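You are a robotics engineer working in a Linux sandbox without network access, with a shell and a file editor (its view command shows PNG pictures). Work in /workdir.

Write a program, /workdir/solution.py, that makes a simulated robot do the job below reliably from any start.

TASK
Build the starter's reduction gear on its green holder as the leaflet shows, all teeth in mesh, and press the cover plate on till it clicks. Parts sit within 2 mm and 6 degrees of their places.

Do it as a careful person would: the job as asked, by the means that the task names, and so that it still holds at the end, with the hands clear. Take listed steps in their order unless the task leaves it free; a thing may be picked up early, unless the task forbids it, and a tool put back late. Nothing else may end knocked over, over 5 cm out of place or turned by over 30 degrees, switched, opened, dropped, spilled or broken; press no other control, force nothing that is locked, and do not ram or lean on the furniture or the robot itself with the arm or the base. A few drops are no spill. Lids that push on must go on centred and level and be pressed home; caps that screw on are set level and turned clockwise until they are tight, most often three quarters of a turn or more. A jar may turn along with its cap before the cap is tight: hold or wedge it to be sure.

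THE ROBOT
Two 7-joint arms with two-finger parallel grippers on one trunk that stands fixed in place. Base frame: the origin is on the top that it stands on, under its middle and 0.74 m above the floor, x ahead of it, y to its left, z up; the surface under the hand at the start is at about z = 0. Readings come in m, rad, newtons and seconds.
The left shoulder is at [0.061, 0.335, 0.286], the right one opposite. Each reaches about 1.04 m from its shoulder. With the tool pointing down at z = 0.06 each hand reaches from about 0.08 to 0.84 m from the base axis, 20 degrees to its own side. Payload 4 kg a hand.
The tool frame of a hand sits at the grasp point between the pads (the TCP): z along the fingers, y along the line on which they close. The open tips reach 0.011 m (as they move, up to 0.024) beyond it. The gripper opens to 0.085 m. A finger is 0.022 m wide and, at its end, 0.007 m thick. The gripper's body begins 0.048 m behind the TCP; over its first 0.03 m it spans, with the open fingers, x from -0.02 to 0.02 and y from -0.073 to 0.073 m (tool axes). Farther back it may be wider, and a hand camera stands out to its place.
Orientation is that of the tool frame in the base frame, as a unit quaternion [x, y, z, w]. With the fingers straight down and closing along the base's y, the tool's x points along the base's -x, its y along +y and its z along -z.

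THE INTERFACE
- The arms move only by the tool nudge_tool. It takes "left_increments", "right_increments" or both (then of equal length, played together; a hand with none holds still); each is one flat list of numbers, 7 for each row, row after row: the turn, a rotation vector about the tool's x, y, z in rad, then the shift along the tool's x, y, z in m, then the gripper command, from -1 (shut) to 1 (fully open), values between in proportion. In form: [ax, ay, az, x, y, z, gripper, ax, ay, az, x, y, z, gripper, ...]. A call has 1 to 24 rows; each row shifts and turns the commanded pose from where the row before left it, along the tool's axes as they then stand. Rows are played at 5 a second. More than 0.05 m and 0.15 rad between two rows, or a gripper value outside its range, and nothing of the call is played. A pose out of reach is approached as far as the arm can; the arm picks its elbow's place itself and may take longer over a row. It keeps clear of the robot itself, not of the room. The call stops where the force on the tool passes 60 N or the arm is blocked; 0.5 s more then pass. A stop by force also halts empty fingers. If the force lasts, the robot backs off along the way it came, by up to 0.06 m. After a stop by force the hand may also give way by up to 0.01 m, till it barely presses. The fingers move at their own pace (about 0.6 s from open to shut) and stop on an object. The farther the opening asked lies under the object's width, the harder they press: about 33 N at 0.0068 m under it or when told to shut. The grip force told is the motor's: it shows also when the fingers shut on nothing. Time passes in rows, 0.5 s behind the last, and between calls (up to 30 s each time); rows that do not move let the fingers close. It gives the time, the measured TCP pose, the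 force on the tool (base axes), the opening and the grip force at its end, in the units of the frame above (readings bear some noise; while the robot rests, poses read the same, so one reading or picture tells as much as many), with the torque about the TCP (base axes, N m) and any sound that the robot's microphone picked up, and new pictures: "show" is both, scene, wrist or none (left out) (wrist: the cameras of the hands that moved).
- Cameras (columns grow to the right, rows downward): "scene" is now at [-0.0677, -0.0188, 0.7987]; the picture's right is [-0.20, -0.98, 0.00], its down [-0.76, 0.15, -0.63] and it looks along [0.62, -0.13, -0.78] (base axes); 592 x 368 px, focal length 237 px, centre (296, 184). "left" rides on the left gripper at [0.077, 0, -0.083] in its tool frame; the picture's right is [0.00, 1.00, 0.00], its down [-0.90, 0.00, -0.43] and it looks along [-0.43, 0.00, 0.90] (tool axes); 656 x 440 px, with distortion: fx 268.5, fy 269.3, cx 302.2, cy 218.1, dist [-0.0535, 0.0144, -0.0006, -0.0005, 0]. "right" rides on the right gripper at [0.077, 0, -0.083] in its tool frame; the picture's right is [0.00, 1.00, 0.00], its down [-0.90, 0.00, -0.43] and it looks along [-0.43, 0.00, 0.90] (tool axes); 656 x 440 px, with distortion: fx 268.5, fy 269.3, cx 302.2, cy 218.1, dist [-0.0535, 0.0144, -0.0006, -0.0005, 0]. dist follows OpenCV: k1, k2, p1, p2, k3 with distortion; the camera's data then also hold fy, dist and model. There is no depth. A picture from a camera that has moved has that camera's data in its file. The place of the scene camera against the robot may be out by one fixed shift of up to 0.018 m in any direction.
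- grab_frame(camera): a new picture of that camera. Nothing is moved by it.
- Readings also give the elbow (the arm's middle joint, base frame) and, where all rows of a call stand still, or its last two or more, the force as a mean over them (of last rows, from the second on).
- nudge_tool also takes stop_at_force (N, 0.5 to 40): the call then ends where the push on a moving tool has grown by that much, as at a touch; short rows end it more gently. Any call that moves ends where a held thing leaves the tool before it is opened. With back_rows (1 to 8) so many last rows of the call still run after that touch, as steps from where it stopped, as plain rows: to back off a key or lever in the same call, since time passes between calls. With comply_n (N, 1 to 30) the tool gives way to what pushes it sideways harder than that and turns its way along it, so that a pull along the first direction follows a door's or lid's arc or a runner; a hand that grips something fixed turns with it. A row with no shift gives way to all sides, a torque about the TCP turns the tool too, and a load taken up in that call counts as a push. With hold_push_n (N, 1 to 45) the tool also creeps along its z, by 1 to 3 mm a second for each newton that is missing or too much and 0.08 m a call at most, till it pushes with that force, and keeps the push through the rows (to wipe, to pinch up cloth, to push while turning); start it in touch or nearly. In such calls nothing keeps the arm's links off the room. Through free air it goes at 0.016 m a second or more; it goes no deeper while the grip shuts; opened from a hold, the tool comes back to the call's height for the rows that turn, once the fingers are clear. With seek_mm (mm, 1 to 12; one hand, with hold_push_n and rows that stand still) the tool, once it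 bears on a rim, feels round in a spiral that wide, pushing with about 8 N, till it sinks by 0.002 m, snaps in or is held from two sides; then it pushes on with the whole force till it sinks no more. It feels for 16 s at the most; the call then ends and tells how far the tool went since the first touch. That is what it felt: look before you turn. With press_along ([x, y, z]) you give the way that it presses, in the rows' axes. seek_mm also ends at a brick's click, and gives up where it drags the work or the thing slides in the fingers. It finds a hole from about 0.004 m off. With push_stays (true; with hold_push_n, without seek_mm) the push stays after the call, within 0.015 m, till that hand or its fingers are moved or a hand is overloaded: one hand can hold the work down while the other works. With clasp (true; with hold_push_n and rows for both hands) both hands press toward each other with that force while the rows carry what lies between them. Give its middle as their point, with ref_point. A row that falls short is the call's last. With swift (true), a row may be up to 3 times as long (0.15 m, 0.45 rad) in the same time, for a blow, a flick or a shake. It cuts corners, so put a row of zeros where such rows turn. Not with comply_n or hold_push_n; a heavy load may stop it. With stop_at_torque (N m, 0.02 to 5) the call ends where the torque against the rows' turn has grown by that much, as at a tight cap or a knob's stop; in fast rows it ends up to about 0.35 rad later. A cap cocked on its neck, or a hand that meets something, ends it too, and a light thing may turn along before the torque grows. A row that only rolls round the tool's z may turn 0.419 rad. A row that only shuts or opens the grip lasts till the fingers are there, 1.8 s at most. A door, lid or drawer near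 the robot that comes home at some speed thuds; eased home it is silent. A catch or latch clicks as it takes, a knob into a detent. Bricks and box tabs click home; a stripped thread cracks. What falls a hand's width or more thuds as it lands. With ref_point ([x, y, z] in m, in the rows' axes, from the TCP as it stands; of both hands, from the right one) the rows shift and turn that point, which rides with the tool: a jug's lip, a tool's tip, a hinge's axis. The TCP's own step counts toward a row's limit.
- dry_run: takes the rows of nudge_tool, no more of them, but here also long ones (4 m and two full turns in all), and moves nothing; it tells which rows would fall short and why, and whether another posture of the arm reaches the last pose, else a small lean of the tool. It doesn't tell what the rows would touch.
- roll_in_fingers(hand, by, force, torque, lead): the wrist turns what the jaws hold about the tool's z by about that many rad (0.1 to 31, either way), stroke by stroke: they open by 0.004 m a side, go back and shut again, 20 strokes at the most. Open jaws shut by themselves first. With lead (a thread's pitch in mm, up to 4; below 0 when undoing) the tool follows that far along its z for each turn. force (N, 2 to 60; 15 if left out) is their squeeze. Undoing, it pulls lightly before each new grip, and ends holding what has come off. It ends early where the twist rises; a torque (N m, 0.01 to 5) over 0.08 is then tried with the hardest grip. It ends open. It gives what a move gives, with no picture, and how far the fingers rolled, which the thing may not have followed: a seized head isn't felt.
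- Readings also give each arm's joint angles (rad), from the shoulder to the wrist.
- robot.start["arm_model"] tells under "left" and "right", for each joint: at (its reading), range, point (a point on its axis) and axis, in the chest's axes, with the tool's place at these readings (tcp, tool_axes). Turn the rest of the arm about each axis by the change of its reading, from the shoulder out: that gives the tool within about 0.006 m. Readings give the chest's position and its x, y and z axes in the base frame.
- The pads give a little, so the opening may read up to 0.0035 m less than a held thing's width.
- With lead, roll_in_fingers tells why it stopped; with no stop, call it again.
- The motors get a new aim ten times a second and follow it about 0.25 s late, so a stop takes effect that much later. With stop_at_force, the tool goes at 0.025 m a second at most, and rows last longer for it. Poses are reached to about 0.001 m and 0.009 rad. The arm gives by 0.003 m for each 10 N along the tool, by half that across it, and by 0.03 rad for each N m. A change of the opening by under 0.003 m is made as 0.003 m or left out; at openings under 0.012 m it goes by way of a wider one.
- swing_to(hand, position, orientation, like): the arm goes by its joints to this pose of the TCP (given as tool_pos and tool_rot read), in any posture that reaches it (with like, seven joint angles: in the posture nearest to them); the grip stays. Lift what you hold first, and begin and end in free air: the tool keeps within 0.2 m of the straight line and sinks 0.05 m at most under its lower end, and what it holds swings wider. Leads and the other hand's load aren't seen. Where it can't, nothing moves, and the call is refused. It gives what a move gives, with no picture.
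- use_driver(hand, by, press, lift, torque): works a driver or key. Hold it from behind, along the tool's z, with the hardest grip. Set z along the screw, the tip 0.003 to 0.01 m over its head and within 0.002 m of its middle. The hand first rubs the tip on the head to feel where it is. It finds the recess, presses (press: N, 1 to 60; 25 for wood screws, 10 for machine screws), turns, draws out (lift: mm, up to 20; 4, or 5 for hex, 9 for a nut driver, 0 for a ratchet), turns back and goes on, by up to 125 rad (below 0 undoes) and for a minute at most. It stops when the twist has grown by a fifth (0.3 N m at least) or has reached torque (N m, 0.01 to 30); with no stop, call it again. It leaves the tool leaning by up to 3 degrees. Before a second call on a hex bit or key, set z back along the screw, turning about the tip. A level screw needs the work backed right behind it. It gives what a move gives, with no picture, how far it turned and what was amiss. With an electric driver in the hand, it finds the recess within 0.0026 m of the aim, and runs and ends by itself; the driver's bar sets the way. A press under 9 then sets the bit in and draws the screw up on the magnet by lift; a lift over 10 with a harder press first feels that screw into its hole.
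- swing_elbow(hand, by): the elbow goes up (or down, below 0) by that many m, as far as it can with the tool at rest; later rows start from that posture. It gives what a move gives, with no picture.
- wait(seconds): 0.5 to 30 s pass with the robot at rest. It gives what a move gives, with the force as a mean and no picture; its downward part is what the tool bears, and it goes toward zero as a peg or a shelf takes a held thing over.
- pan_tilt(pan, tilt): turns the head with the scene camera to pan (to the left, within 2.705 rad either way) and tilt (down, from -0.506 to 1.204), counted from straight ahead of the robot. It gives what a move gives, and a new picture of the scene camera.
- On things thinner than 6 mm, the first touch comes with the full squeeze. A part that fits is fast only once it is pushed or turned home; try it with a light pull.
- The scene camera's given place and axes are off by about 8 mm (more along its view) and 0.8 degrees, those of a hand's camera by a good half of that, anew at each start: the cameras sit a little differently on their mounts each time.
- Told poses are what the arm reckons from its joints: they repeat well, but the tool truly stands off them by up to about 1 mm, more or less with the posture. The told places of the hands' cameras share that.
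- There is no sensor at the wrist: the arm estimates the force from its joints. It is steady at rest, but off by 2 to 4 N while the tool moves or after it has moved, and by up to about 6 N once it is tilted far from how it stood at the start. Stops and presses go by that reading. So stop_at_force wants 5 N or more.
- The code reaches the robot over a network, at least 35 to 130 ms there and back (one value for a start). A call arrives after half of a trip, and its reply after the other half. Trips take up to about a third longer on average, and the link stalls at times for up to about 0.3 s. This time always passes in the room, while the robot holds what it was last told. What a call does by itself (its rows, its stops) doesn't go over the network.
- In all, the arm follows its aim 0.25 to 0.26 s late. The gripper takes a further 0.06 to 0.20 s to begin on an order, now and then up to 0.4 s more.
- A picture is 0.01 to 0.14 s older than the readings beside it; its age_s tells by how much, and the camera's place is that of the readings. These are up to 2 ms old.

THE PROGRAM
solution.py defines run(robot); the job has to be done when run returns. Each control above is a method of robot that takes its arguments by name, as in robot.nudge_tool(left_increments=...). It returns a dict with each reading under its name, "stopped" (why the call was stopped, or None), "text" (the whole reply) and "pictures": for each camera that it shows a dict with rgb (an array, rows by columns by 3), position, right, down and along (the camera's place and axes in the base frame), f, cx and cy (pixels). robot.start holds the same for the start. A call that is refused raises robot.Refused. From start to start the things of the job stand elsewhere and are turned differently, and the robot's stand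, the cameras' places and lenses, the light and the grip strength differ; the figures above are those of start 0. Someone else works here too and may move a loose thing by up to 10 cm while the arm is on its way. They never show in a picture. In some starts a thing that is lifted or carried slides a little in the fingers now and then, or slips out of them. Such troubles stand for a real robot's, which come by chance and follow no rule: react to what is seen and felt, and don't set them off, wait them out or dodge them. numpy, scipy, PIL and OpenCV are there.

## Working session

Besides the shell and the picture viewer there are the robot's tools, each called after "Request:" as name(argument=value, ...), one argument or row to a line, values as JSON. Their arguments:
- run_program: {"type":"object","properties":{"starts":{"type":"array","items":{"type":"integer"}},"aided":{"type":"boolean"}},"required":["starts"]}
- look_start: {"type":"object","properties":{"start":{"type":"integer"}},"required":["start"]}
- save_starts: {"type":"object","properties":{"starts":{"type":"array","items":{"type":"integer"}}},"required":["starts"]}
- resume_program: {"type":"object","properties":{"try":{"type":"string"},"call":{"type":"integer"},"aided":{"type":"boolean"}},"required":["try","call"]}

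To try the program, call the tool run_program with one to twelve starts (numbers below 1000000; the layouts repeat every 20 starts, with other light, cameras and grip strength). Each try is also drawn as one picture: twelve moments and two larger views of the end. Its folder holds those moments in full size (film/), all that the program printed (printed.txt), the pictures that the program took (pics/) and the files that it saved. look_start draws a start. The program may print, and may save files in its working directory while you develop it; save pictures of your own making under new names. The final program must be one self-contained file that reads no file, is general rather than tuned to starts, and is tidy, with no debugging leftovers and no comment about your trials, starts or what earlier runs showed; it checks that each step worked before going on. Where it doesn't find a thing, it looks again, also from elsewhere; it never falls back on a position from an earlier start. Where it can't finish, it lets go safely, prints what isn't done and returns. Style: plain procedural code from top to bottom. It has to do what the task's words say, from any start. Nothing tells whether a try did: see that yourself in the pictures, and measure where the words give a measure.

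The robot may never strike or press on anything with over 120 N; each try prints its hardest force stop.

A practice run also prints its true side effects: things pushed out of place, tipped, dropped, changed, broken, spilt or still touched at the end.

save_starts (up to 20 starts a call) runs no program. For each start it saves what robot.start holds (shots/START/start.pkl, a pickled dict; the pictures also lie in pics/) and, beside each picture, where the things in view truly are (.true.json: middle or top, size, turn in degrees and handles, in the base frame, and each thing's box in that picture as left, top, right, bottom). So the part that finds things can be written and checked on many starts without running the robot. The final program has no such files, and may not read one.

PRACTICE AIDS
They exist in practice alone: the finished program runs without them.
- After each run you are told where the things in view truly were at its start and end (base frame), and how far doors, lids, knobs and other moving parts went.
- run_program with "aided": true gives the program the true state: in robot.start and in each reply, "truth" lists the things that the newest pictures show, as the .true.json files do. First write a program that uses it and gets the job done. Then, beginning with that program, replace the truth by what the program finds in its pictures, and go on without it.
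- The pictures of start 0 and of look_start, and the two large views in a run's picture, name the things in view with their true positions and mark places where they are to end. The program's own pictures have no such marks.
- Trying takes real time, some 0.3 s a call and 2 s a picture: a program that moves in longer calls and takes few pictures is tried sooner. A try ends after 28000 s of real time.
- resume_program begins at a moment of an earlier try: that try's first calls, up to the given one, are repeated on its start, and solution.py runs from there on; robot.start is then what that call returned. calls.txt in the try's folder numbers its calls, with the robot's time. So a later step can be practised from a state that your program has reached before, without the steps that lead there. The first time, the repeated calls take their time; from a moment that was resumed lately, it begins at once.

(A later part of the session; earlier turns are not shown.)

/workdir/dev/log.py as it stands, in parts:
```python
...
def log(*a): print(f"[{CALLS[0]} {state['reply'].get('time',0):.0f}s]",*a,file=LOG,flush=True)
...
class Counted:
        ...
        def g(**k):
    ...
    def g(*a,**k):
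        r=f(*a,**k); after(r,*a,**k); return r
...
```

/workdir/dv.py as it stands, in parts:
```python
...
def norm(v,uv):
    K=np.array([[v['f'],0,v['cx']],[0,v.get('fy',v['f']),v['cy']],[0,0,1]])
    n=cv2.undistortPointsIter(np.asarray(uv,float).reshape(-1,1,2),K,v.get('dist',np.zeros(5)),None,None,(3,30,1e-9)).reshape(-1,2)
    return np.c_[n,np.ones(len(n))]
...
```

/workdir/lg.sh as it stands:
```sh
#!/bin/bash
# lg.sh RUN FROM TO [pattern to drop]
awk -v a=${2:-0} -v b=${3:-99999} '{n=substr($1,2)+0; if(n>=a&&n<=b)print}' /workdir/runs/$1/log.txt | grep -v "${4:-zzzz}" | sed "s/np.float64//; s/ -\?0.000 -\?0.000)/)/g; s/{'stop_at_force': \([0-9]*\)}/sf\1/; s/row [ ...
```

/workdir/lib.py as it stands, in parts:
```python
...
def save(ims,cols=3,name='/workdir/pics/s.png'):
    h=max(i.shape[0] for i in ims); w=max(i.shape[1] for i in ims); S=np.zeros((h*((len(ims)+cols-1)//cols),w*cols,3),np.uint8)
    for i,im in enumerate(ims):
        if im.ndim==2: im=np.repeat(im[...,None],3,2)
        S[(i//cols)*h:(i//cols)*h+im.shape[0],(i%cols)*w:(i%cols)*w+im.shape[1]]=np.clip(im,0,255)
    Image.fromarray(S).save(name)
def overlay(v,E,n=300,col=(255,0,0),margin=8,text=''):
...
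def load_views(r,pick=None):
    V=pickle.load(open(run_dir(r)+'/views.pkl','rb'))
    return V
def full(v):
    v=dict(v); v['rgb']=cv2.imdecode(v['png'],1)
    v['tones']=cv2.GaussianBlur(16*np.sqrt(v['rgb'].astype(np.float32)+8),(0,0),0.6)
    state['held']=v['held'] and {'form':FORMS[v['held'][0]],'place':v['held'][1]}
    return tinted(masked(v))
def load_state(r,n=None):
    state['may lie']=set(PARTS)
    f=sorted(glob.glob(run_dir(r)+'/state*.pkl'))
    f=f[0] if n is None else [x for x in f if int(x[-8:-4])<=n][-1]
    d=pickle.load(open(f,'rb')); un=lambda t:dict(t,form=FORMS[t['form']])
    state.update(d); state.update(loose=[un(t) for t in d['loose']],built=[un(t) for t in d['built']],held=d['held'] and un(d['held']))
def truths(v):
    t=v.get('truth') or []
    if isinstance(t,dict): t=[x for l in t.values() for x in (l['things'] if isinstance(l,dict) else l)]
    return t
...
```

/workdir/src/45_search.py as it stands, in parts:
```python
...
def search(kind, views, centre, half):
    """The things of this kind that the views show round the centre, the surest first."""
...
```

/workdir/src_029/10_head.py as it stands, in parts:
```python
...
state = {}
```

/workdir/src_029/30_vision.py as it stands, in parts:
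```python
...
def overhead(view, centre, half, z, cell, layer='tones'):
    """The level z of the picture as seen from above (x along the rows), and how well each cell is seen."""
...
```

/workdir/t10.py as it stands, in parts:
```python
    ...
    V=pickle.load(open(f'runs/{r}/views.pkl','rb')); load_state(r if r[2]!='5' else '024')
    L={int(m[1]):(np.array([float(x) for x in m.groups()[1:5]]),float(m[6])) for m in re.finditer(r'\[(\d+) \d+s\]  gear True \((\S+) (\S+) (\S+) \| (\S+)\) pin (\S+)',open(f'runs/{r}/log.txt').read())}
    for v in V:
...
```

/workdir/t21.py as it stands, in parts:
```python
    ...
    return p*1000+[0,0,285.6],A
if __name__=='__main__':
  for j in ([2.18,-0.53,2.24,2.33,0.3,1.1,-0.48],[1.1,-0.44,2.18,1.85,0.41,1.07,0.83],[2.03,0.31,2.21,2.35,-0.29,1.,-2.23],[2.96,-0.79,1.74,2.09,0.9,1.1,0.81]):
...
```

Request:
run_program(
  starts=[0,10,11,13,15,16,19,2,6,18,1,8],
  aided=true,
)

```text
start 0: the program ran to its end; ended at 655 s after 401 calls; force stops 0; side effects: none; picture: runs/031_start0/film.png
truly, at the start (base frame, m): gear case middle [0.328, 0.108, 0.022], turned -125.0 degrees; planet carrier middle [0.504, 0.296, 0.04], turned 7.0 degrees; ring gear middle [0.463, 0.056, 0.007], turned -96.0 degrees; sun gear middle [0.463, 0.144, 0.08], turned -95.0 degrees; planet bush middle [0.37, -0.158, 0.006], turned -1.0 degrees; planet gear middle [0.467, -0.048, 0.006], turned 75.0 degrees; planet bush middle [0.322, -0.183, 0.006], turned -165.0 degrees; planet gear middle [0.243, -0.255, 0.006], turned -161.0 degrees; gear damper middle [0.26, -0.311, 0.007], turned 170.0 degrees; planet gear middle [0.406, -0.19, 0.006], turned 170.0 degrees; cover plate middle [0.462, -0.367, 0.007], turned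 -30.0 degrees; wooden shaft block middle [0.466, 0.184, 0.032], turned -95.0 degrees; gear leaflet middle [0.625, -0.002, 0.133], turned -91.0 degrees; end cover middle [0.462, 0.435, 0.024], turned -100.0 degrees; blue regulator middle [0.352, 0.421, 0.01], turned -102.0 degrees
truly, at the end (base frame, m): gear case middle [0.364, -0.04, 0.07], turned -90.0 degrees; planet carrier middle [0.357, -0.04, 0.051], turned 8.0 degrees; ring gear middle [0.352, -0.04, 0.085], turned -91.0 degrees; sun gear middle [0.463, 0.144, 0.08], turned -95.0 degrees; gear damper middle [0.314, -0.039, 0.085], turned 180.0 degrees; planet bush middle [0.343, -0.052, 0.083], turned 4.0 degrees; planet gear middle [0.371, -0.065, 0.101], turned 49.0 degrees; gear damper middle [0.379, -0.077, 0.085], turned -60.0 degrees; planet bush middle [0.355, -0.021, 0.083], turned -168.0 degrees; planet gear middle [0.373, -0.05, 0.093], turned -143.0 degrees; gear damper middle [0.379, -0.003, 0.085], turned -120.0 degrees; planet bush middle [0.375, -0.047, 0.083], turned -76.0 degrees; planet gear middle [0.371, -0.029, 0.083], turned 129.0 degrees; cover plate middle [0.462, -0.367, 0.007], turned -30.0 degrees; bearing sleeve middle [0.277, 0.625, 0.005], turned -90.0 degrees; large bearing middle [0.347, 0.625, 0.006], turned -90.0 degrees
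Not done, still to be built in: planet, planet, planet, sun, cover

start 10: the program ran to its end; ended at 535 s after 306 calls; force stops 0; side effects: none; picture: runs/031_start10/film.png
truly, at the start (base frame, m): gear case middle [0.254, 0.086, 0.022], turned 68.0 degrees; planet carrier middle [0.101, 0.14, 0.04], turned -164.0 degrees; ring gear middle [0.228, 0.221, 0.007], turned -164.0 degrees; sun gear middle [0.483, 0.155, 0.08], turned -90.0 degrees; gear damper middle [0.412, 0.082, 0.007], turned -131.0 degrees; planet bush middle [0.247, -0.131, 0.006], turned -76.0 degrees; planet gear middle [0.359, 0.066, 0.006], turned -28.0 degrees; gear damper middle [0.366, -0.192, 0.007], turned -175.0 degrees; planet bush middle [0.188, -0.112, 0.006], turned -12.0 degrees; planet gear middle [0.209, -0.391, 0.006], turned 49.0 degrees; gear damper middle [0.339, -0.134, 0.007], turned 84.0 degrees; planet bush middle [0.277, -0.343, 0.006], turned 114.0 degrees; planet gear middle [0.248, -0.243, 0.006], turned 172.0 degrees; cover plate middle [0.374, -0.29, 0.007], turned -72.0 degrees; wooden shaft block middle [0.483, 0.195, 0.032], turned -90.0 degrees; gear leaflet middle [0.631, -0.04, 0.133], turned -90.0 degrees
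truly, at the end (base frame, m): gear case middle [0.364, -0.04, 0.07], turned -90.0 degrees; planet carrier middle [0.357, -0.041, 0.051], turned -151.0 degrees; ring gear middle [0.36, -0.036, 0.085], turned 150.0 degrees; sun gear middle [0.483, 0.155, 0.08], turned -90.0 degrees; planet gear middle [0.359, 0.066, 0.006], turned -28.0 degrees; planet gear middle [0.209, -0.391, 0.006], turned 49.0 degrees; planet bush middle [0.377, -0.041, 0.083], turned 130.0 degrees; planet gear middle [0.248, -0.243, 0.006], turned 172.0 degrees; cover plate middle [0.374, -0.29, 0.007], turned -72.0 degrees; bearing sleeve middle [0.277, 0.625, 0.005], turned -90.0 degrees; large bearing middle [0.347, 0.625, 0.006], turned -90.0 degrees; small bearing middle [0.352, 0.56, 0.004], turned -90.0 degrees; brush box middle [0.35, 0.488, 0.01], turned -75.0 degrees; terminal bush middle [0.297, 0.44, 0.012], turned -90.0 degrees; orange t-shirt middle [0.342, -0.945, 0.002], its own corners (two of the hem, then the upper outer ends) [[0.103, -1.319, 0.002], [0.6, -1.306, 0.002], [0.699, -0.753, 0.001], [-0.025, -0.772, 0.001]], the middle of its top edge [0.333, -0.632, 0.002], 100% lying open; small rectifier middle [0.464, 0.577, 0.01], turned -80.0 degrees
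Not done, still to be built in: bush, bush, bush, planet, planet, planet, sun, cover

start 11: the program ran to its end; ended at 363 s after 196 calls; force stops 0; side effects: none; picture: runs/031_start11/film.png
truly, at the start (base frame, m): gear case middle [0.087, 0.167, 0.022], turned 118.0 degrees; planet carrier middle [0.335, 0.354, 0.04], turned 108.0 degrees; ring gear middle [0.169, 0.029, 0.007], turned -178.0 degrees; sun gear middle [0.302, 0.127, 0.08], turned -90.0 degrees; gear damper middle [0.262, -0.111, 0.007], turned -55.0 degrees; planet bush middle [0.389, -0.247, 0.006], turned 118.0 degrees; planet gear middle [0.439, 0.172, 0.006], turned 41.0 degrees; planet bush middle [0.399, -0.126, 0.006], turned 123.0 degrees; planet gear middle [0.407, 0.105, 0.006], turned 127.0 degrees; gear damper middle [0.35, -0.087, 0.007], turned -86.0 degrees; planet bush middle [0.271, -0.19, 0.006], turned 3.0 degrees; planet gear middle [0.434, -0.257, 0.006], turned 29.0 degrees; cover plate middle [0.28, -0.323, 0.007], turned -156.0 degrees; end cover middle [0.412, 0.485, 0.024], turned -100.0 degrees; gear leaflet middle [0.581, 0.01, 0.133], turned -90.0 degrees; wooden shaft block middle [0.302, 0.167, 0.032], turned -90.0 degrees
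truly, at the end (base frame, m): gear case middle [0.314, 0.01, 0.07], turned -89.0 degrees; planet carrier middle [0.307, 0.01, 0.051], turned 107.0 degrees; ring gear middle [0.169, 0.029, 0.007], turned -178.0 degrees; sun gear middle [0.302, 0.127, 0.08], turned -90.0 degrees; gear damper middle [0.283, 0.018, 0.082], turned -14.0 degrees; planet gear middle [0.439, 0.172, 0.006], turned 41.0 degrees; gear damper middle [0.287, 0.026, 0.095], turned -155.0 degrees; planet bush middle [0.399, -0.126, 0.006], turned 123.0 degrees; planet gear middle [0.407, 0.105, 0.006], turned 127.0 degrees; gear damper middle [0.293, 0.031, 0.086], turned -123.0 degrees; planet bush middle [0.271, -0.19, 0.006], turned 3.0 degrees; planet gear middle [0.434, -0.257, 0.006], turned 29.0 degrees; cover plate middle [0.28, -0.323, 0.007], turned -156.0 degrees; bearing sleeve middle [0.227, 0.675, 0.005], turned -90.0 degrees; large bearing middle [0.297, 0.675, 0.006], turned -90.0 degrees; small bearing middle [0.302, 0.61, 0.004], turned -90.0 degrees
Not done, still to be built in: damper, damper, damper, ring, bush, bush, bush, planet, planet, planet, sun, cover

start 13: the program ran to its end; ended at 589 s after 358 calls; force stops 0; side effects: none; picture: runs/031_start13/film.png
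truly, at the start (base frame, m): gear case middle [0.267, 0.235, 0.022], turned 81.0 degrees; planet carrier middle [0.454, 0.155, 0.04], turned 43.0 degrees; ring gear middle [0.325, 0.406, 0.007], turned 162.0 degrees; sun gear middle [0.455, 0.251, 0.08], turned -85.0 degrees; gear damper middle [0.42, -0.025, 0.007], turned -1.0 degrees; planet bush middle [0.192, -0.097, 0.006], turned 125.0 degrees; planet gear middle [0.2, 0.075, 0.006], turned -14.0 degrees; planet bush middle [0.468, 0.067, 0.006], turned -153.0 degrees; planet gear middle [0.444, -0.134, 0.006], turned 81.0 degrees; gear damper middle [0.37, -0.291, 0.007], turned 64.0 degrees; planet bush middle [0.326, -0.064, 0.006], turned 85.0 degrees; planet gear middle [0.388, -0.074, 0.006], turned -111.0 degrees; cover plate middle [0.248, -0.273, 0.007], turned 84.0 degrees; wooden shaft block middle [0.45, 0.29, 0.032], turned -85.0 degrees; gear leaflet middle [0.631, 0.06, 0.133], turned -90.0 degrees; blue regulator middle [0.352, 0.52, 0.01], turned -102.0 degrees
truly, at the end (base frame, m): gear case middle [0.364, 0.06, 0.07], turned -90.0 degrees; planet carrier middle [0.357, 0.06, 0.051], turned 46.0 degrees; ring gear middle [0.36, 0.065, 0.085], turned 150.0 degrees; sun gear middle [0.455, 0.251, 0.08], turned -85.0 degrees; gear damper middle [0.378, 0.023, 0.085], turned -60.0 degrees; planet bush middle [0.352, 0.042, 0.083], turned 122.0 degrees; planet gear middle [0.344, 0.05, 0.09], turned -93.0 degrees; gear damper middle [0.378, 0.097, 0.085], turned 60.0 degrees; planet bush middle [0.375, 0.065, 0.083], turned -156.0 degrees; planet gear middle [0.354, 0.076, 0.089], turned 71.0 degrees; gear damper middle [0.314, 0.06, 0.085], turned 180.0 degrees; planet bush middle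 [0.343, 0.073, 0.083], turned 82.0 degrees; planet gear middle [0.375, 0.065, 0.083], turned -113.0 degrees; cover plate middle [0.248, -0.273, 0.007], turned 84.0 degrees; bearing sleeve middle [0.277, 0.725, 0.005], turned -90.0 degrees; large bearing middle [0.347, 0.725, 0.006], turned -90.0 degrees
Not done, still to be built in: planet, planet, sun, cover

start 15: the program ran to its end; ended at 722 s after 414 calls; force stops 0; side effects: none; picture: runs/031_start15/film.png
truly, at the start (base frame, m): gear case middle [0.22, 0.168, 0.022], turned 146.0 degrees; planet carrier middle [0.457, 0.267, 0.041], turned -132.0 degrees; ring gear middle [0.284, 0.354, 0.007], turned -15.0 degrees; sun gear middle [0.416, 0.2, 0.08], turned -91.0 degrees; gear damper middle [0.356, 0.177, 0.007], turned -133.0 degrees; planet gear middle [0.218, -0.152, 0.006], turned -10.0 degrees; gear damper middle [0.401, -0.056, 0.007], turned -163.0 degrees; planet bush middle [0.421, -0.115, 0.006], turned 102.0 degrees; planet gear middle [0.52, -0.234, 0.006], turned 109.0 degrees; gear damper middle [0.317, -0.145, 0.007], turned 17.0 degrees; planet bush middle [0.462, 0.044, 0.006], turned -117.0 degrees; planet gear middle [0.335, -0.21, 0.006], turned 113.0 degrees; cover plate middle [0.418, -0.194, 0.007], turned -98.0 degrees; wooden shaft block middle [0.416, 0.239, 0.032], turned -91.0 degrees; gear leaflet middle [0.622, 0.076, 0.133], turned -90.0 degrees
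truly, at the end (base frame, m): gear case middle [0.364, 0.06, 0.07], turned -90.0 degrees; planet carrier middle [0.357, 0.06, 0.051], turned -129.0 degrees; ring gear middle [0.36, 0.056, 0.085], turned 31.0 degrees; sun gear middle [0.417, 0.2, 0.08], turned -90.0 degrees; planet bush middle [0.342, 0.071, 0.083], turned 150.0 degrees; planet gear middle [0.218, -0.152, 0.006], turned -10.0 degrees; planet gear middle [0.52, -0.234, 0.006], turned 109.0 degrees; planet gear middle [0.335, -0.21, 0.006], turned 113.0 degrees; cover plate middle [0.418, -0.194, 0.007], turned -98.0 degrees; small bearing middle [0.352, 0.66, 0.004], turned -90.0 degrees; terminal bush middle [0.297, 0.54, 0.012], turned -90.0 degrees; brush box middle [0.35, 0.588, 0.01], turned -75.0 degrees; orange t-shirt middle [0.342, -0.845, 0.002], its own corners (two of the hem, then the upper outer ends) [[0.103, -1.218, 0.002], [0.6, -1.205, 0.002], [0.699, -0.653, 0.001], [-0.025, -0.672, 0.001]], the middle of its top edge [0.334, -0.531, 0.002], 100% lying open; blue regulator middle [0.352, 0.521, 0.01], turned -102.0 degrees; small rectifier middle [0.464, 0.677, 0.01], turned -80.0 degrees; end cover middle [0.462, 0.535, 0.024], turned -100.0 degrees
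Not done, still to be built in: bush, bush, planet, planet, planet, sun, cover

start 16: the program ran to its end; ended at 339 s after 193 calls; force stops 0; side effects: none; picture: runs/031_start16/film.png
truly, at the start (base frame, m): gear case middle [0.216, 0.182, 0.022], turned -152.0 degrees; planet carrier middle [0.448, 0.259, 0.04], turned -76.0 degrees; ring gear middle [0.224, 0.016, 0.007], turned 167.0 degrees; sun gear middle [0.353, 0.154, 0.08], turned -88.0 degrees; gear damper middle [0.282, -0.114, 0.007], turned 127.0 degrees; planet bush middle [0.476, -0.371, 0.006], turned -18.0 degrees; planet gear middle [0.459, 0.104, 0.006], turned -94.0 degrees; gear damper middle [0.316, -0.317, 0.007], turned 83.0 degrees; planet bush middle [0.26, -0.15, 0.006], turned -98.0 degrees; planet gear middle [0.22, -0.158, 0.006], turned 155.0 degrees; gear damper middle [0.499, -0.025, 0.007], turned -72.0 degrees; planet bush middle [0.181, -0.095, 0.006], turned -105.0 degrees; planet gear middle [0.503, 0.049, 0.006], turned 39.0 degrees; cover plate middle [0.394, -0.166, 0.007], turned -90.0 degrees; end cover middle [0.462, 0.435, 0.024], turned -100.0 degrees; wooden shaft block middle [0.351, 0.193, 0.032], turned -88.0 degrees
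truly, at the end (base frame, m): gear case middle [0.364, -0.04, 0.07], turned -90.0 degrees; planet carrier middle [0.357, -0.04, 0.051], turned -90.0 degrees; ring gear middle [0.224, 0.016, 0.007], turned 167.0 degrees; sun gear middle [0.353, 0.154, 0.08], turned -88.0 degrees; gear damper middle [0.386, -0.038, 0.086], turned 179.0 degrees; planet gear middle [0.459, 0.104, 0.006], turned -94.0 degrees; planet bush middle [0.26, -0.15, 0.006], turned -98.0 degrees; planet gear middle [0.22, -0.158, 0.006], turned 155.0 degrees; planet gear middle [0.503, 0.049, 0.006], turned 39.0 degrees; cover plate middle [0.394, -0.166, 0.007], turned -90.0 degrees; bearing sleeve middle [0.277, 0.625, 0.005], turned -90.0 degrees; large bearing middle [0.347, 0.625, 0.006], turned -90.0 degrees; small bearing middle [0.352, 0.56, 0.004], turned -90.0 degrees; terminal nut middle [0.247, 0.455, 0.005], turned -90.0 degrees; brush box middle [0.35, 0.488, 0.01], turned -75.0 degrees; terminal bush middle [0.297, 0.44, 0.012], turned -90.0 degrees
Not done, still to be built in: damper, damper, ring, bush, bush, bush, planet, planet, planet, sun, cover

start 19: the program ran to its end; ended at 1738 s after 1025 calls; force stops 0; side effects: none; picture: runs/031_start19/film.png
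truly, at the start (base frame, m): gear case middle [0.242, 0.164, 0.022], turned -30.0 degrees; planet carrier middle [0.467, 0.132, 0.04], turned 39.0 degrees; ring gear middle [0.265, 0.312, 0.007], turned 15.0 degrees; sun gear middle [0.444, 0.221, 0.08], turned -84.0 degrees; gear damper middle [0.386, 0.12, 0.007], turned 160.0 degrees; planet bush middle [0.382, -0.319, 0.006], turned 104.0 degrees; planet gear middle [0.267, -0.081, 0.006], turned 101.0 degrees; gear damper middle [0.316, -0.104, 0.007], turned -140.0 degrees; planet bush middle [0.474, -0.042, 0.006], turned -114.0 degrees; planet gear middle [0.108, -0.034, 0.006], turned -121.0 degrees; gear damper middle [0.395, -0.217, 0.007], turned 127.0 degrees; planet bush middle [0.308, -0.152, 0.006], turned -74.0 degrees; planet gear middle [0.215, -0.021, 0.006], turned 68.0 degrees; cover plate middle [0.43, -0.128, 0.007], turned 146.0 degrees; wooden shaft block middle [0.439, 0.26, 0.032], turned -84.0 degrees; end cover middle [0.462, 0.485, 0.024], turned -100.0 degrees
truly, at the end (base frame, m): gear case middle [0.364, 0.01, 0.07], turned -90.0 degrees; planet carrier middle [0.357, 0.01, 0.051], turned 26.0 degrees; ring gear middle [0.36, 0.006, 0.085], turned 30.0 degrees; sun gear middle [0.357, 0.01, 0.094], turned -83.0 degrees; planet gear middle [0.349, 0.027, 0.083], turned 97.0 degrees; planet gear middle [0.346, -0.006, 0.083], turned -121.0 degrees; planet gear middle [0.375, 0.008, 0.083], turned 77.0 degrees; cover plate middle [0.492, 0.008, 0.007], turned 113.0 degrees; bearing sleeve middle [0.277, 0.675, 0.005], turned -90.0 degrees; housing nut middle [0.292, 0.62, 0.006], turned -90.0 degrees; housing nut middle [0.249, 0.57, 0.006], turned -90.0 degrees; large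 bearing middle [0.347, 0.675, 0.006], turned -90.0 degrees; housing nut middle [0.297, 0.575, 0.006], turned -90.0 degrees; small bearing middle [0.352, 0.61, 0.004], turned -90.0 degrees; terminal nut middle [0.247, 0.505, 0.005], turned -90.0 degrees; brush box middle [0.35, 0.538, 0.01], turned -75.0 degrees
Not done, still to be built in: cover

start 2: the program ran to its end; ended at 854 s after 464 calls; force stops 0; side effects: none; picture: runs/031_start2/film.png
truly, at the start (base frame, m): gear case middle [0.2, 0.2, 0.022], turned 123.0 degrees; planet carrier middle [0.432, 0.046, 0.04], turned -109.0 degrees; ring gear middle [0.305, 0.353, 0.007], turned -180.0 degrees; sun gear middle [0.418, 0.166, 0.08], turned -55.0 degrees; planet bush middle [0.204, -0.233, 0.006], turned -29.0 degrees; planet gear middle [0.054, -0.067, 0.006], turned 136.0 degrees; planet bush middle [0.21, 0.013, 0.006], turned 5.0 degrees; planet gear middle [0.094, -0.184, 0.006], turned 122.0 degrees; gear damper middle [0.275, 0.103, 0.007], turned -57.0 degrees; planet gear middle [0.309, -0.2, 0.006], turned 85.0 degrees; cover plate middle [0.41, -0.168, 0.007], turned -71.0 degrees; wooden shaft block middle [0.395, 0.198, 0.032], turned -55.0 degrees; gear leaflet middle [0.581, 0.001, 0.133], turned -89.0 degrees; end cover middle [0.412, 0.485, 0.024], turned -100.0 degrees
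truly, at the end (base frame, m): gear case middle [0.314, 0.01, 0.07], turned -90.0 degrees; planet carrier middle [0.307, 0.01, 0.051], turned -88.0 degrees; ring gear middle [0.309, 0.014, 0.085], turned 150.0 degrees; sun gear middle [0.304, 0.02, 0.11], turned -96.0 degrees; gear damper middle [0.329, -0.028, 0.085], turned 120.0 degrees; planet gear middle [0.326, 0.01, 0.083], turned 146.0 degrees; gear damper middle [0.329, 0.047, 0.085], turned -121.0 degrees; planet bush middle [0.325, 0.011, 0.083], turned 6.0 degrees; planet gear middle [0.298, -0.007, 0.083], turned 125.0 degrees; gear damper middle [0.264, 0.01, 0.085], turned -178.0 degrees; planet bush middle [0.298, -0.007, 0.083], turned -37.0 degrees; planet gear middle [0.297, 0.025, 0.083], turned 84.0 degrees; cover plate middle [0.41, -0.168, 0.007], turned -71.0 degrees; large bearing middle [0.297, 0.675, 0.006], turned -90.0 degrees; small bearing middle [0.302, 0.61, 0.004], turned -90.0 degrees; brush box middle [0.3, 0.538, 0.01], turned -75.0 degrees
Not done, still to be built in: sun, cover

start 6: the program ran to its end; ended at 395 s after 214 calls; force stops 0; side effects: none; picture: runs/031_start6/film.png
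truly, at the start (base frame, m): gear case middle [0.297, 0.106, 0.022], turned -50.0 degrees; planet carrier middle [0.363, 0.32, 0.04], turned -75.0 degrees; ring gear middle [0.176, 0.292, 0.007], turned 65.0 degrees; sun gear middle [0.455, 0.168, 0.08], turned -100.0 degrees; planet bush middle [0.474, 0.046, 0.006], turned 57.0 degrees; planet gear middle [0.241, -0.112, 0.006], turned 73.0 degrees; gear damper middle [0.493, -0.049, 0.007], turned 129.0 degrees; planet bush middle [0.452, -0.299, 0.006], turned 44.0 degrees; planet gear middle [0.179, -0.03, 0.006], turned 13.0 degrees; planet bush middle [0.367, -0.128, 0.006], turned -146.0 degrees; planet gear middle [0.107, -0.256, 0.006], turned 179.0 degrees; cover plate middle [0.451, -0.148, 0.007], turned -103.0 degrees; wooden shaft block middle [0.461, 0.207, 0.032], turned -100.0 degrees; gear leaflet middle [0.624, -0.025, 0.133], turned -92.0 degrees; end cover middle [0.462, 0.435, 0.024], turned -100.0 degrees; blue regulator middle [0.352, 0.421, 0.01], turned -102.0 degrees
truly, at the end (base frame, m): gear case middle [0.364, -0.04, 0.07], turned -90.0 degrees; planet carrier middle [0.357, -0.04, 0.051], turned -71.0 degrees; ring gear middle [0.35, -0.022, 0.099], turned 146.0 degrees; sun gear middle [0.455, 0.168, 0.08], turned -100.0 degrees; gear damper middle [0.378, -0.003, 0.085], turned 61.0 degrees; planet bush middle [0.474, 0.046, 0.006], turned 57.0 degrees; planet gear middle [0.241, -0.112, 0.006], turned 73.0 degrees; gear damper middle [0.315, -0.041, 0.085], turned -180.0 degrees; planet bush middle [0.452, -0.299, 0.006], turned 44.0 degrees; planet gear middle [0.179, -0.03, 0.006], turned 13.0 degrees; gear damper middle [0.378, -0.077, 0.085], turned -60.0 degrees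; planet bush middle [0.367, -0.128, 0.006], turned -146.0 degrees; planet gear middle [0.107, -0.256, 0.006], turned 179.0 degrees; cover plate middle [0.451, -0.148, 0.007], turned -103.0 degrees; bearing sleeve middle [0.277, 0.625, 0.005], turned -90.0 degrees; large bearing middle [0.347, 0.625, 0.006], turned -90.0 degrees
Not done, still to be built in: ring, bush, bush, bush, planet, planet, planet, sun, cover

start 18: the program ran to its end; ended at 1548 s after 693 calls; force stops 0; side effects: none; picture: runs/031_start18/film.png
truly, at the start (base frame, m): gear case middle [0.404, 0.206, 0.022], turned 167.0 degrees; planet carrier middle [0.339, 0.434, 0.04], turned 177.0 degrees; ring gear middle [0.613, 0.242, 0.007], turned 40.0 degrees; sun gear middle [0.498, 0.1, 0.08], turned -127.0 degrees; gear damper middle [0.248, 0.208, 0.007], turned -83.0 degrees; planet gear middle [0.292, -0.078, 0.006], turned -142.0 degrees; gear damper middle [0.215, 0.151, 0.007], turned -74.0 degrees; planet gear middle [0.227, -0.104, 0.006], turned 180.0 degrees; planet gear middle [0.406, -0.003, 0.006], turned -55.0 degrees; cover plate middle [-0.025, 0.182, 0.007], turned -122.0 degrees; gear leaflet middle [0.487, -0.119, 0.133], turned -134.0 degrees; wooden shaft block middle [0.522, 0.132, 0.032], turned -127.0 degrees; blue regulator middle [0.617, 0.402, 0.01], turned -147.0 degrees; terminal cap middle [0.535, 0.455, 0.008], turned -135.0 degrees; end cover middle [0.705, 0.334, 0.024], turned -145.0 degrees; terminal bush middle [0.592, 0.455, 0.012], turned -135.0 degrees
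truly, at the end (base frame, m): gear case middle [0.3, 0.068, 0.07], turned -135.0 degrees; planet carrier middle [0.166, -0.011, 0.037], turned -81.0 degrees; ring gear middle [0.613, 0.242, 0.007], turned 40.0 degrees; sun gear middle [0.498, 0.1, 0.08], turned -127.0 degrees; planet gear middle [0.292, -0.078, 0.006], turned -142.0 degrees; planet bush middle [0.197, -0.171, 0.006], turned 9.0 degrees; planet gear middle [0.227, -0.104, 0.006], turned 180.0 degrees; gear damper middle [0.122, -0.181, 0.007], turned 14.0 degrees; planet gear middle [0.406, -0.003, 0.006], turned -55.0 degrees; cover plate middle [-0.025, 0.182, 0.007], turned -122.0 degrees; terminal cap middle [0.535, 0.455, 0.008], turned -135.0 degrees; terminal nut middle [0.567, 0.501, 0.005], turned -135.0 degrees; terminal bush middle [0.592, 0.455, 0.012], turned -135.0 degrees; housing nut middle [0.614, 0.545, 0.006], turned -135.0 degrees; blue regulator middle [0.617, 0.402, 0.01], turned -147.0 degrees; housing nut middle [0.643, 0.58, 0.006], turned -135.0 degrees
Not done, still to be built in: carrier, damper, damper, damper, ring, bush, bush, bush, planet, planet, planet, sun, cover

start 1: the program ran to its end; ended at 1657 s after 776 calls; force stops 0; side effects: none; picture: runs/031_start1/film.png
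truly, at the start (base frame, m): gear case middle [0.18, 0.183, 0.022], turned 150.0 degrees; planet carrier middle [0.212, -0.004, 0.04], turned 59.0 degrees; ring gear middle [0.321, 0.269, 0.007], turned -98.0 degrees; sun gear middle [0.462, 0.161, 0.08], turned -91.0 degrees; gear damper middle [0.339, 0.166, 0.007], turned 83.0 degrees; planet bush middle [0.309, 0.092, 0.006], turned 163.0 degrees; planet gear middle [0.227, -0.251, 0.006], turned 38.0 degrees; gear damper middle [0.477, -0.059, 0.007], turned -94.0 degrees; planet bush middle [0.289, -0.289, 0.006], turned 58.0 degrees; planet gear middle [0.356, -0.137, 0.006], turned 19.0 degrees; planet bush middle [0.455, -0.231, 0.006], turned 30.0 degrees; planet gear middle [0.311, -0.202, 0.006], turned -24.0 degrees; cover plate middle [0.409, -0.369, 0.007], turned 88.0 degrees; wooden shaft block middle [0.462, 0.2, 0.032], turned -91.0 degrees; gear leaflet middle [0.619, -0.023, 0.133], turned -94.0 degrees; end cover middle [0.462, 0.435, 0.024], turned -100.0 degrees
truly, at the end (base frame, m): gear case middle [0.314, -0.175, 0.022], turned 9.0 degrees; planet carrier middle [0.212, -0.004, 0.04], turned 59.0 degrees; ring gear middle [0.321, 0.269, 0.007], turned -98.0 degrees; sun gear middle [0.462, 0.161, 0.08], turned -91.0 degrees; gear damper middle [0.339, 0.166, 0.007], turned 83.0 degrees; planet gear middle [0.227, -0.251, 0.006], turned 38.0 degrees; planet gear middle [0.366, -0.131, 0.006], turned 45.0 degrees; cover plate middle [0.409, -0.369, 0.007], turned 88.0 degrees; bearing sleeve middle [0.277, 0.625, 0.005], turned -90.0 degrees; housing nut middle [0.245, 0.565, 0.006], turned -90.0 degrees; housing nut middle [0.292, 0.57, 0.006], turned -90.0 degrees; large bearing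 middle [0.347, 0.625, 0.006], turned -90.0 degrees; housing nut middle [0.249, 0.52, 0.006], turned -90.0 degrees; housing nut middle [0.297, 0.525, 0.006], turned -90.0 degrees; small bearing middle [0.352, 0.56, 0.004], turned -90.0 degrees; terminal nut middle [0.247, 0.455, 0.005], turned -90.0 degrees
Not done, still to be built in: case, carrier, damper, damper, damper, ring, bush, bush, bush, planet, planet, planet, sun, cover

start 8: the program ran to its end; ended at 686 s after 464 calls; force stops 0; side effects: none; picture: runs/031_start8/film.png
truly, at the start (base frame, m): gear case middle [0.242, 0.154, 0.022], turned -129.0 degrees; planet carrier middle [0.422, 0.016, 0.018], turned -169.0 degrees; ring gear middle [0.177, 0.32, 0.007], turned -126.0 degrees; sun gear middle [0.427, 0.241, 0.08], turned -81.0 degrees; gear damper middle [0.464, -0.296, 0.007], turned 173.0 degrees; planet bush middle [0.399, -0.102, 0.006], turned 150.0 degrees; planet gear middle [0.172, -0.163, 0.006], turned -97.0 degrees; gear damper middle [0.407, 0.087, 0.007], turned 109.0 degrees; planet bush middle [0.243, -0.095, 0.006], turned 74.0 degrees; planet gear middle [0.208, -0.211, 0.006], turned -163.0 degrees; gear damper middle [0.328, -0.353, 0.007], turned -144.0 degrees; planet bush middle [0.382, -0.239, 0.006], turned 155.0 degrees; planet gear middle [0.322, -0.1, 0.006], turned 152.0 degrees; cover plate middle [0.133, -0.069, 0.007], turned -11.0 degrees; gear leaflet middle [0.581, 0.01, 0.133], turned -90.0 degrees; wooden shaft block middle [0.42, 0.28, 0.032], turned -81.0 degrees
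truly, at the end (base frame, m): gear case middle [0.314, 0.01, 0.07], turned -90.0 degrees; planet carrier middle [0.307, 0.01, 0.051], turned 154.0 degrees; ring gear middle [0.31, 0.015, 0.085], turned 150.0 degrees; sun gear middle [0.427, 0.241, 0.08], turned -81.0 degrees; gear damper middle [0.328, -0.027, 0.085], turned 119.0 degrees; planet bush middle [0.297, 0.025, 0.083], turned 148.0 degrees; planet gear middle [0.312, -0.008, 0.093], turned -142.0 degrees; gear damper middle [0.264, 0.01, 0.085], turned 180.0 degrees; planet bush middle [0.326, 0.012, 0.083], turned 72.0 degrees; planet gear middle [0.296, 0.025, 0.083], turned -158.0 degrees; gear damper middle [0.329, 0.047, 0.085], turned -120.0 degrees; planet bush middle [0.299, -0.007, 0.083], turned 158.0 degrees; planet gear middle [0.326, 0.012, 0.083], turned 143.0 degrees; cover plate middle [0.133, -0.069, 0.007], turned -11.0 degrees; bearing sleeve middle [0.227, 0.675, 0.005], turned -90.0 degrees; large bearing middle [0.297, 0.675, 0.006], turned -90.0 degrees
Not done, still to be built in: planet, sun, cover
```

```bash
cd /workdir; for s in 0 10 11 13 15 16 19 2 6 18 1 8; do echo "== $s"; grep "DROP\|left the tool\|Traceback" runs/031_start$s/log.txt | sed 's/ e (.*) F/ F/; s/ref \[.*aft//' | cut -c1-170; done; cat runs/031_*/joints.txt | grep swing_to | cut -c1-200 | head -12;  cat runs/031_*/joints.txt | grep -c swing_to
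```

```text
== 0
[344 570s] DROP planet [-2.39 19.14]  [340, 342, 344] 0 [([0.371, -0.029, 0.083], 0)]
[371 609s] DROP planet [ 1.7  -4.05]  [367, 369, 371] 1 [([0.373, -0.05, 0.093], 21), ([0.371, -0.029, 0.083], 0)]
[398 648s] DROP planet [ -2.38 -18.41]  [394, 396, 398] 2 [([0.371, -0.065, 0.101], 16), ([0.373, -0.05, 0.093], 21), ([0.371, -0.029, 0.083], 0)]
== 10
[233 400s] DROP bush [ 7.08 26.  ]  [229, 231, 233] 0 [([0.373, 0.001, 0.098], 0)]
[268 464s] DROP bush [-7.56 -0.61]  [264, 266, 268] 1 [([0.373, 0.001, 0.098], 0), ([0.343, -0.032, 0.082], 90)]
[303 528s] DROP bush [ 11.19 -17.22]  [299, 301, 303] 2 [([0.373, 0.001, 0.098], 0), ([0.343, -0.032, 0.082], 90), ([0.377, -0.041, 0.083], 0)]
== 11
[139 277s] DROP damper [10.37  0.35]  [134, 137, 139] 0 [([0.283, 0.018, 0.082], 90)]
[166 318s] DROP damper [20.55  4.12]  [162, 164, 166] 1 [([0.283, 0.018, 0.082], 90), ([0.293, 0.031, 0.086], 114)]
[193 356s] DROP damper [21.36  4.5 ]  [189, 191, 193] 2 [([0.283, 0.018, 0.082], 90), ([0.287, 0.026, 0.095], 71), ([0.293, 0.031, 0.086], 112)]
== 13
[329 543s] DROP planet [ 15.21 -19.53]  [324, 327, 329] 1 [([0.344, 0.05, 0.09], 47), ([0.375, 0.065, 0.083], 0)]
[356 584s] DROP planet [9.09 4.79]  [352, 354, 356] 2 [([0.344, 0.05, 0.09], 46), ([0.354, 0.076, 0.089], 44), ([0.375, 0.065, 0.083], 0)]
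== 15
[71 164s]    move withdraw r (356.9 60.3 128.9 | 0.520 -0.004 -0.001) F [0.7, 0.8, -1.1] w 70.4 {} row 3 (right hand): the held thing left the tool; the commanded pose is
[168 313s]    move go l (378.8 96.9 142.9 | 1.049 -0.002 -0.001) F [-1.3, -0.1, 1.4] w 6.8 {} row 5 (left hand): the held thing left the tool; the commanded pose is now t
[243 438s]    move grasp r (165.0 3.2 138.4 | -1.423 -0.795 -0.001) F [-0.3, 1.1, -2.2] w 7.2 {} row 6 (right hand): the held thing left the tool; the commanded pose is n
[376 647s] DROP bush [  8.29 -18.89]  [372, 374, 376] 1 [([0.368, 0.06, 0.083], 0), ([0.372, 0.048, 0.083], 0)]
[411 714s] DROP bush [-4.57 -2.21]  [407, 409, 411] 2 [([0.342, 0.071, 0.083], 180), ([0.368, 0.06, 0.083], 0), ([0.372, 0.048, 0.083], 0)]
== 16
[163 294s] DROP damper [-24.48  22.27]  [159, 161, 163] 1 [([0.386, -0.038, 0.086], 52), ([0.314, -0.039, 0.085], 0)]
[190 332s] DROP damper [-17.48   6.28]  [186, 188, 190] 2 [([0.386, -0.038, 0.086], 52), ([0.314, -0.039, 0.085], 0), ([0.369, -0.028, 0.085], 90)]
== 19
[410 649s] DROP cover [12.59 -6.33]  [406, 408, 410] 0 []
== 2
[461 846s] DROP sun [-3.08  9.81]  [457, 459, 461] 0 [([0.304, 0.02, 0.11], 0)]
== 6
[211 388s] DROP ring [-9.36 14.09]  [207, 209, 211] 0 [([0.35, -0.022, 0.099], 0)]
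== 18
[80 163s] DROP carrier [ -2.76 -13.3 ]  [76, 78, 80] 0 []
[120 248s] DROP carrier [ 5.88 -1.13]  [115, 118, 120] 0 []
== 1
[76 167s] DROP case [15.5  -4.99]  [72, 74, 76] 0 []
== 8
[124 239s]    move grasp r (407.5 86.8 143.5 | -2.820 0.002 0.002) F [-1.8, -0.4, -0.7] w 0.0 {} row 6 (right hand): the held thing left the tool; the commanded pose is n
[461 679s] DROP planet [11.81 -0.95]  [457, 459, 461] 2 [([0.312, -0.008, 0.093], 20), ([0.296, 0.025, 0.083], 0), ([0.326, 0.012, 0.083], 0)]
28 ELBOW swing_to right [ 1.09 -0.46  2.15  1.84  0.43  1.08  0.8 ] [-1.93  0.46 -0.9   1.8   0.41  1.09  0.79] [-0.4 -0.2 -0.4] None 8.599999999999994
192 ELBOW swing_to left [ 3.06 -0.57  1.93  2.15  0.7   0.9  -0.7 ] [ 0.02  0.56 -1.13  2.1   0.67  0.89 -0.7 ] [ 0.1 -0.3  0.2] None 8.5
2
```

```bash
cd /workdir && cat > t25.py <<'E'
from lib import *
import re
KEY={'case':'gear case','carrier':'planet carrier','damper':'gear damper','ring':'ring gear','bush':'planet bush','planet':'planet gear','sun':'sun gear','cover':'cover plate'}
def drops():
    for r in sorted(glob.glob('runs/031_*')):
        r=r[5:]; V=None
        for l in open(f'runs/{r}/log.txt'):
            if 'DROP' in l:
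                kind=l.split()[3]; ref,aft=(eval(x) for x in re.search(r'ref (\[.*?\]) aft (\[.*?\])',l).groups())
                V=V or {v['n']:v for v in load_views(r)}; load_state(r,aft[-1])
                yield r,kind,[full(V[n]) for n in ref],[full(V[n]) for n in aft]
if __name__=='__main__':
    ims=[]
    for r,kind,ref,aft in drops():
        if r[9:] in('1','18','19'): continue
        o=lambda v:overhead(v,state['holder'],56,88,0.56)[0]
        a,b=o(ref[0]),o(aft[0])
        im=np.clip((b**2/256-8)/255,0,1)**0.75*255; im=im.astype(np.uint8).copy(); cv2.putText(im,r[9:]+' '+kind,(2,12),0,0.45,(255,255,0),1)
        ims+=[im,np.linalg.norm(a-b,axis=2)*3]
    save(ims,8)
E
python t25.py
```

```text
(no output)
```

View /workdir/pics/s.png

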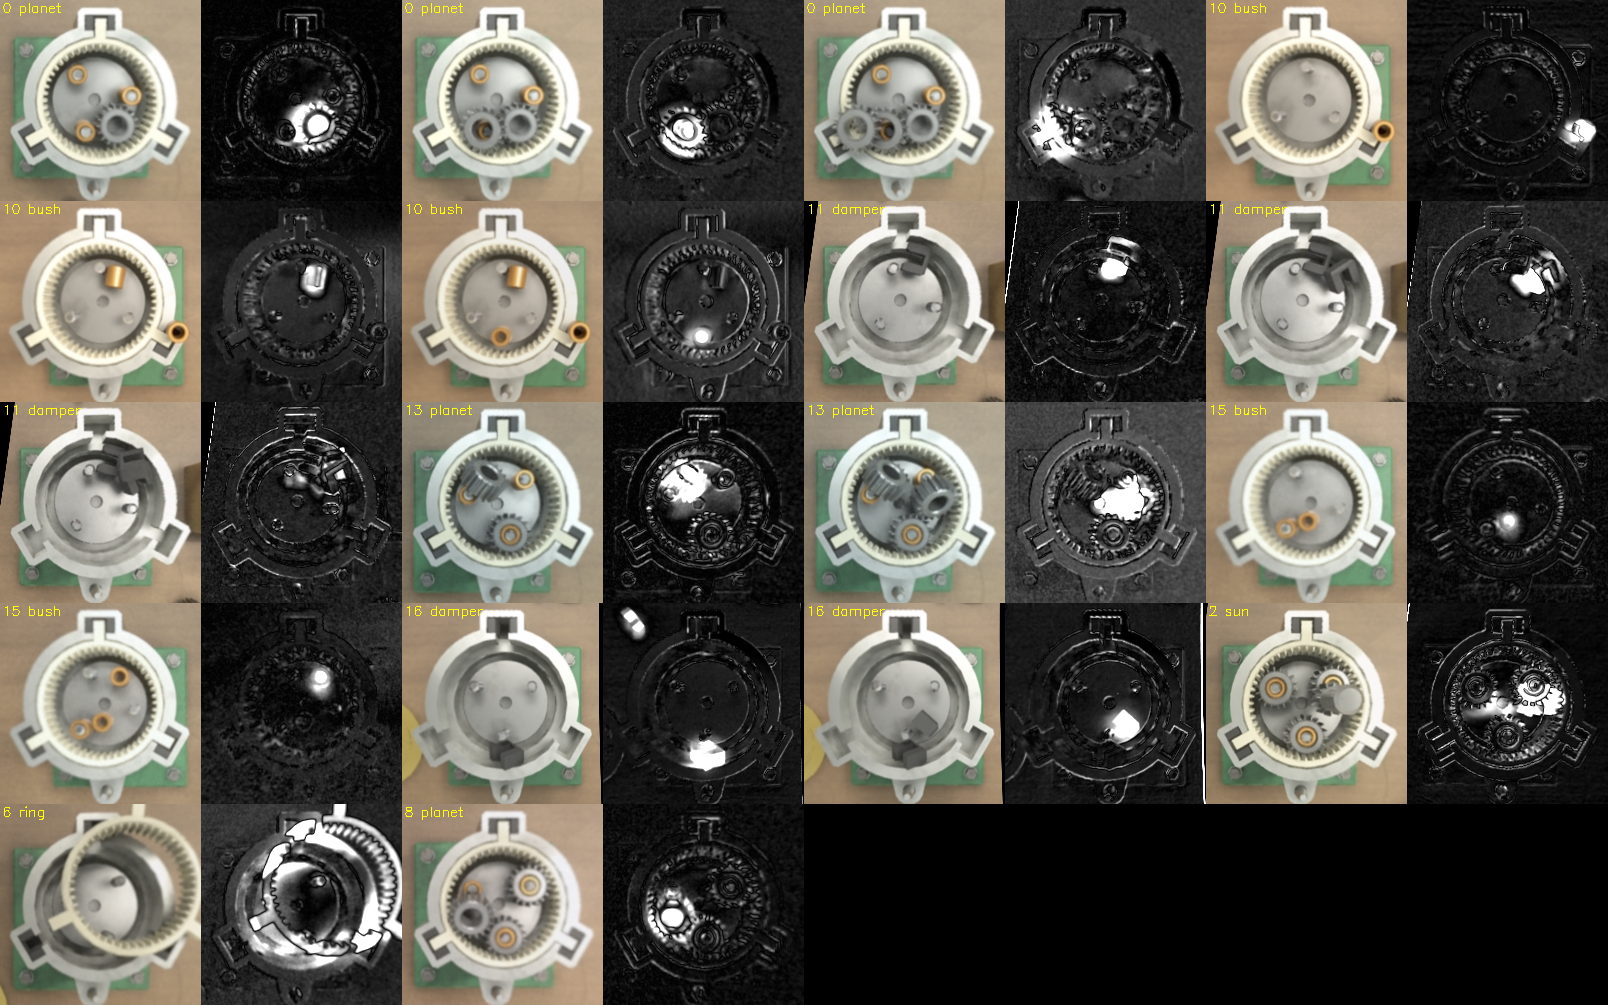

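```bash
cd /workdir && cat > t26.py <<'E'
from t25 import *
ims=[]
for r,kind in (('031_start19','cover'),('031_start18','carrier'),('031_start1','case')):
    V=load_views(r); got=[]
    for v in V[-14:]:
        for t in truths(v):
            if t['name']==KEY[kind]: got.append((np.linalg.norm(np.array(t['centre'][:2])*1000-v['eye'][:2])+v['eye'][2]/2,v,t))
    got.sort(key=lambda g:g[0]); print(r,got[0][2])
    for _,v,t in got[:2]:
        c=np.array(t['centre'])*1000; E=np.array([c+[a,b,0] for a in(-60,60) for b in (-60,60)])
        ims.append(overlay(full(v),E,260,None,2,f"{r[4:]} {v['n']}"))
save(ims,6)
E
python t26.py; W=150 ./lg.sh 031_start19 410 520 | head -14;  W=150 ./lg.sh 031_start18 80 200 "refine\|move" | head -20; W=150 ./lg.sh 031_start1 76 150 | head -8
```

```text
031_start19 {'name': 'cover plate', 'centre': [0.492, 0.008, 0.007], 'size': [0.084, 0.084, 0.013], 'yaw': 113.0, 'tilt': 180, 'foot_top_z': [0.0, 0.013]}
031_start18 {'name': 'planet carrier', 'centre': [0.166, -0.011, 0.037], 'size': [0.052, 0.052, 0.08], 'yaw': -81.0, 'tilt': 137, 'foot_top_z': [-0.017, 0.09]}
031_start1 {'name': 'gear case', 'centre': [0.314, -0.175, 0.022], 'size': [0.098, 0.116, 0.044], 'yaw': 9.0, 'tilt': 180, 'foot_top_z': [0.0, 0.044]}
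[410] DROP cover [12.59 -6.33] ref [385, 387, 389] aft [406, 408, 410] 0 []
[415] ABOUT (356.9 10.3 -0.6 | -0.000) cover(492,7)0.59
[422] choose cover (left, (492.5 7.1 27.3 | 3.142), 0, 32.0, 44.0)
[424] revisit cover (492.5 7.1 -1.8 | 0.000) -> None
[429] ABOUT (492.5 7.1 -1.8 | 0.000) cover(491,8)0.62
[436] choose cover (left, (490.6 7.7 27.4 | 3.142), 0, 32.0, 44.0)
[438] revisit cover (490.6 7.7 -1.6 | 0.000) -> None
[443] ABOUT (490.6 7.7 -1.6 | 0.000) 
[474] move go r (449.3 -62.8 261.1 | -0.259 -0.002 0.002) e (3.9 -1.6 0.7 | -0.008 -0.002 0.002) F [0.0, -1.6, 0.8] w 85.2 {}  
[493] STOCK {left: array([355.77,  10.38,  -1.91,   0.  ]), right: array([356.93,  10.26,  -0.64,  -0.  ])} [438.93 260.28   0.     1.68] [534.43   7.
[493] 
[80] DROP carrier [ -2.76 -13.3 ] ref [51, 53, 55] aft [76, 78, 80] 0 []
[86] ABOUT (295.0 72.8 -0.8 | -0.785) carrier-lying(270,-55)0.56 carrier-lying(325,-165)0.45
[95] choose carrier-lying (left, (253.8 -59.7 36.5 | 0.270 -0.800 0.000), 0, 51.6, 63.6)
[97] revisit carrier-lying (270.4 -55.1 -0.9 | 3.412) -> (carrier-lying, (269.1 -52.1 -0.7 | 3.408), (0.62))
[98] choose carrier-lying (left, (252.5 -56.6 36.7 | 0.266 -0.800 0.000), 0, 51.6, 63.6)
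[105] grasp None w 51.6 (-14.9 -0.0 -38.5 | 3.142 -0.798 0.000)
[120] DROP carrier [ 5.88 -1.13] ref [88, 90, 92] aft [115, 118, 120] 0 []
[126] ABOUT (295.0 72.8 -0.8 | -0.785) carrier-lying(325,-165)0.45
[132] choose carrier-lying None
[134] revisit carrier-lying (324.7 -164.9 -0.8 | 3.855) -> None
[139] ABOUT (324.7 -164.9 -0.8 | 3.855) carrier-lying(169,-1)0.49
[146] choose carrier-lying (right, (179.6 -2.0 38.2 | -0.067 0.300 0.000), 2, 51.6, 63.6)
[149] revisit carrier-lying (168.9 -1.2 -0.8 | 6.216) -> None
[155] ABOUT (168.9 -1.2 -0.8 | 6.216) 
[76] DROP case [15.5  -4.99] ref [50, 52, 54] aft [72, 74, 76] 0 []
[81] ABOUT (357.4 -40.3 -0.6 | -0.004) 
[134] STOCK {left: array([356.94, -40.09,  -0.74,   0.  ]), right: array([357.41, -40.27,  -0.64,  -0.  ])} [463.41 200.02   0.     1.56] [524.91 -15.
[134] carrier(213,-4)0.88 ring(327,268)0.92 bush(455,-231)0.98 bush(290,-289)0.93 bush(308,92)0.84 planet(227,-251)0.95 planet(366,-131)0.79 planet(31
```

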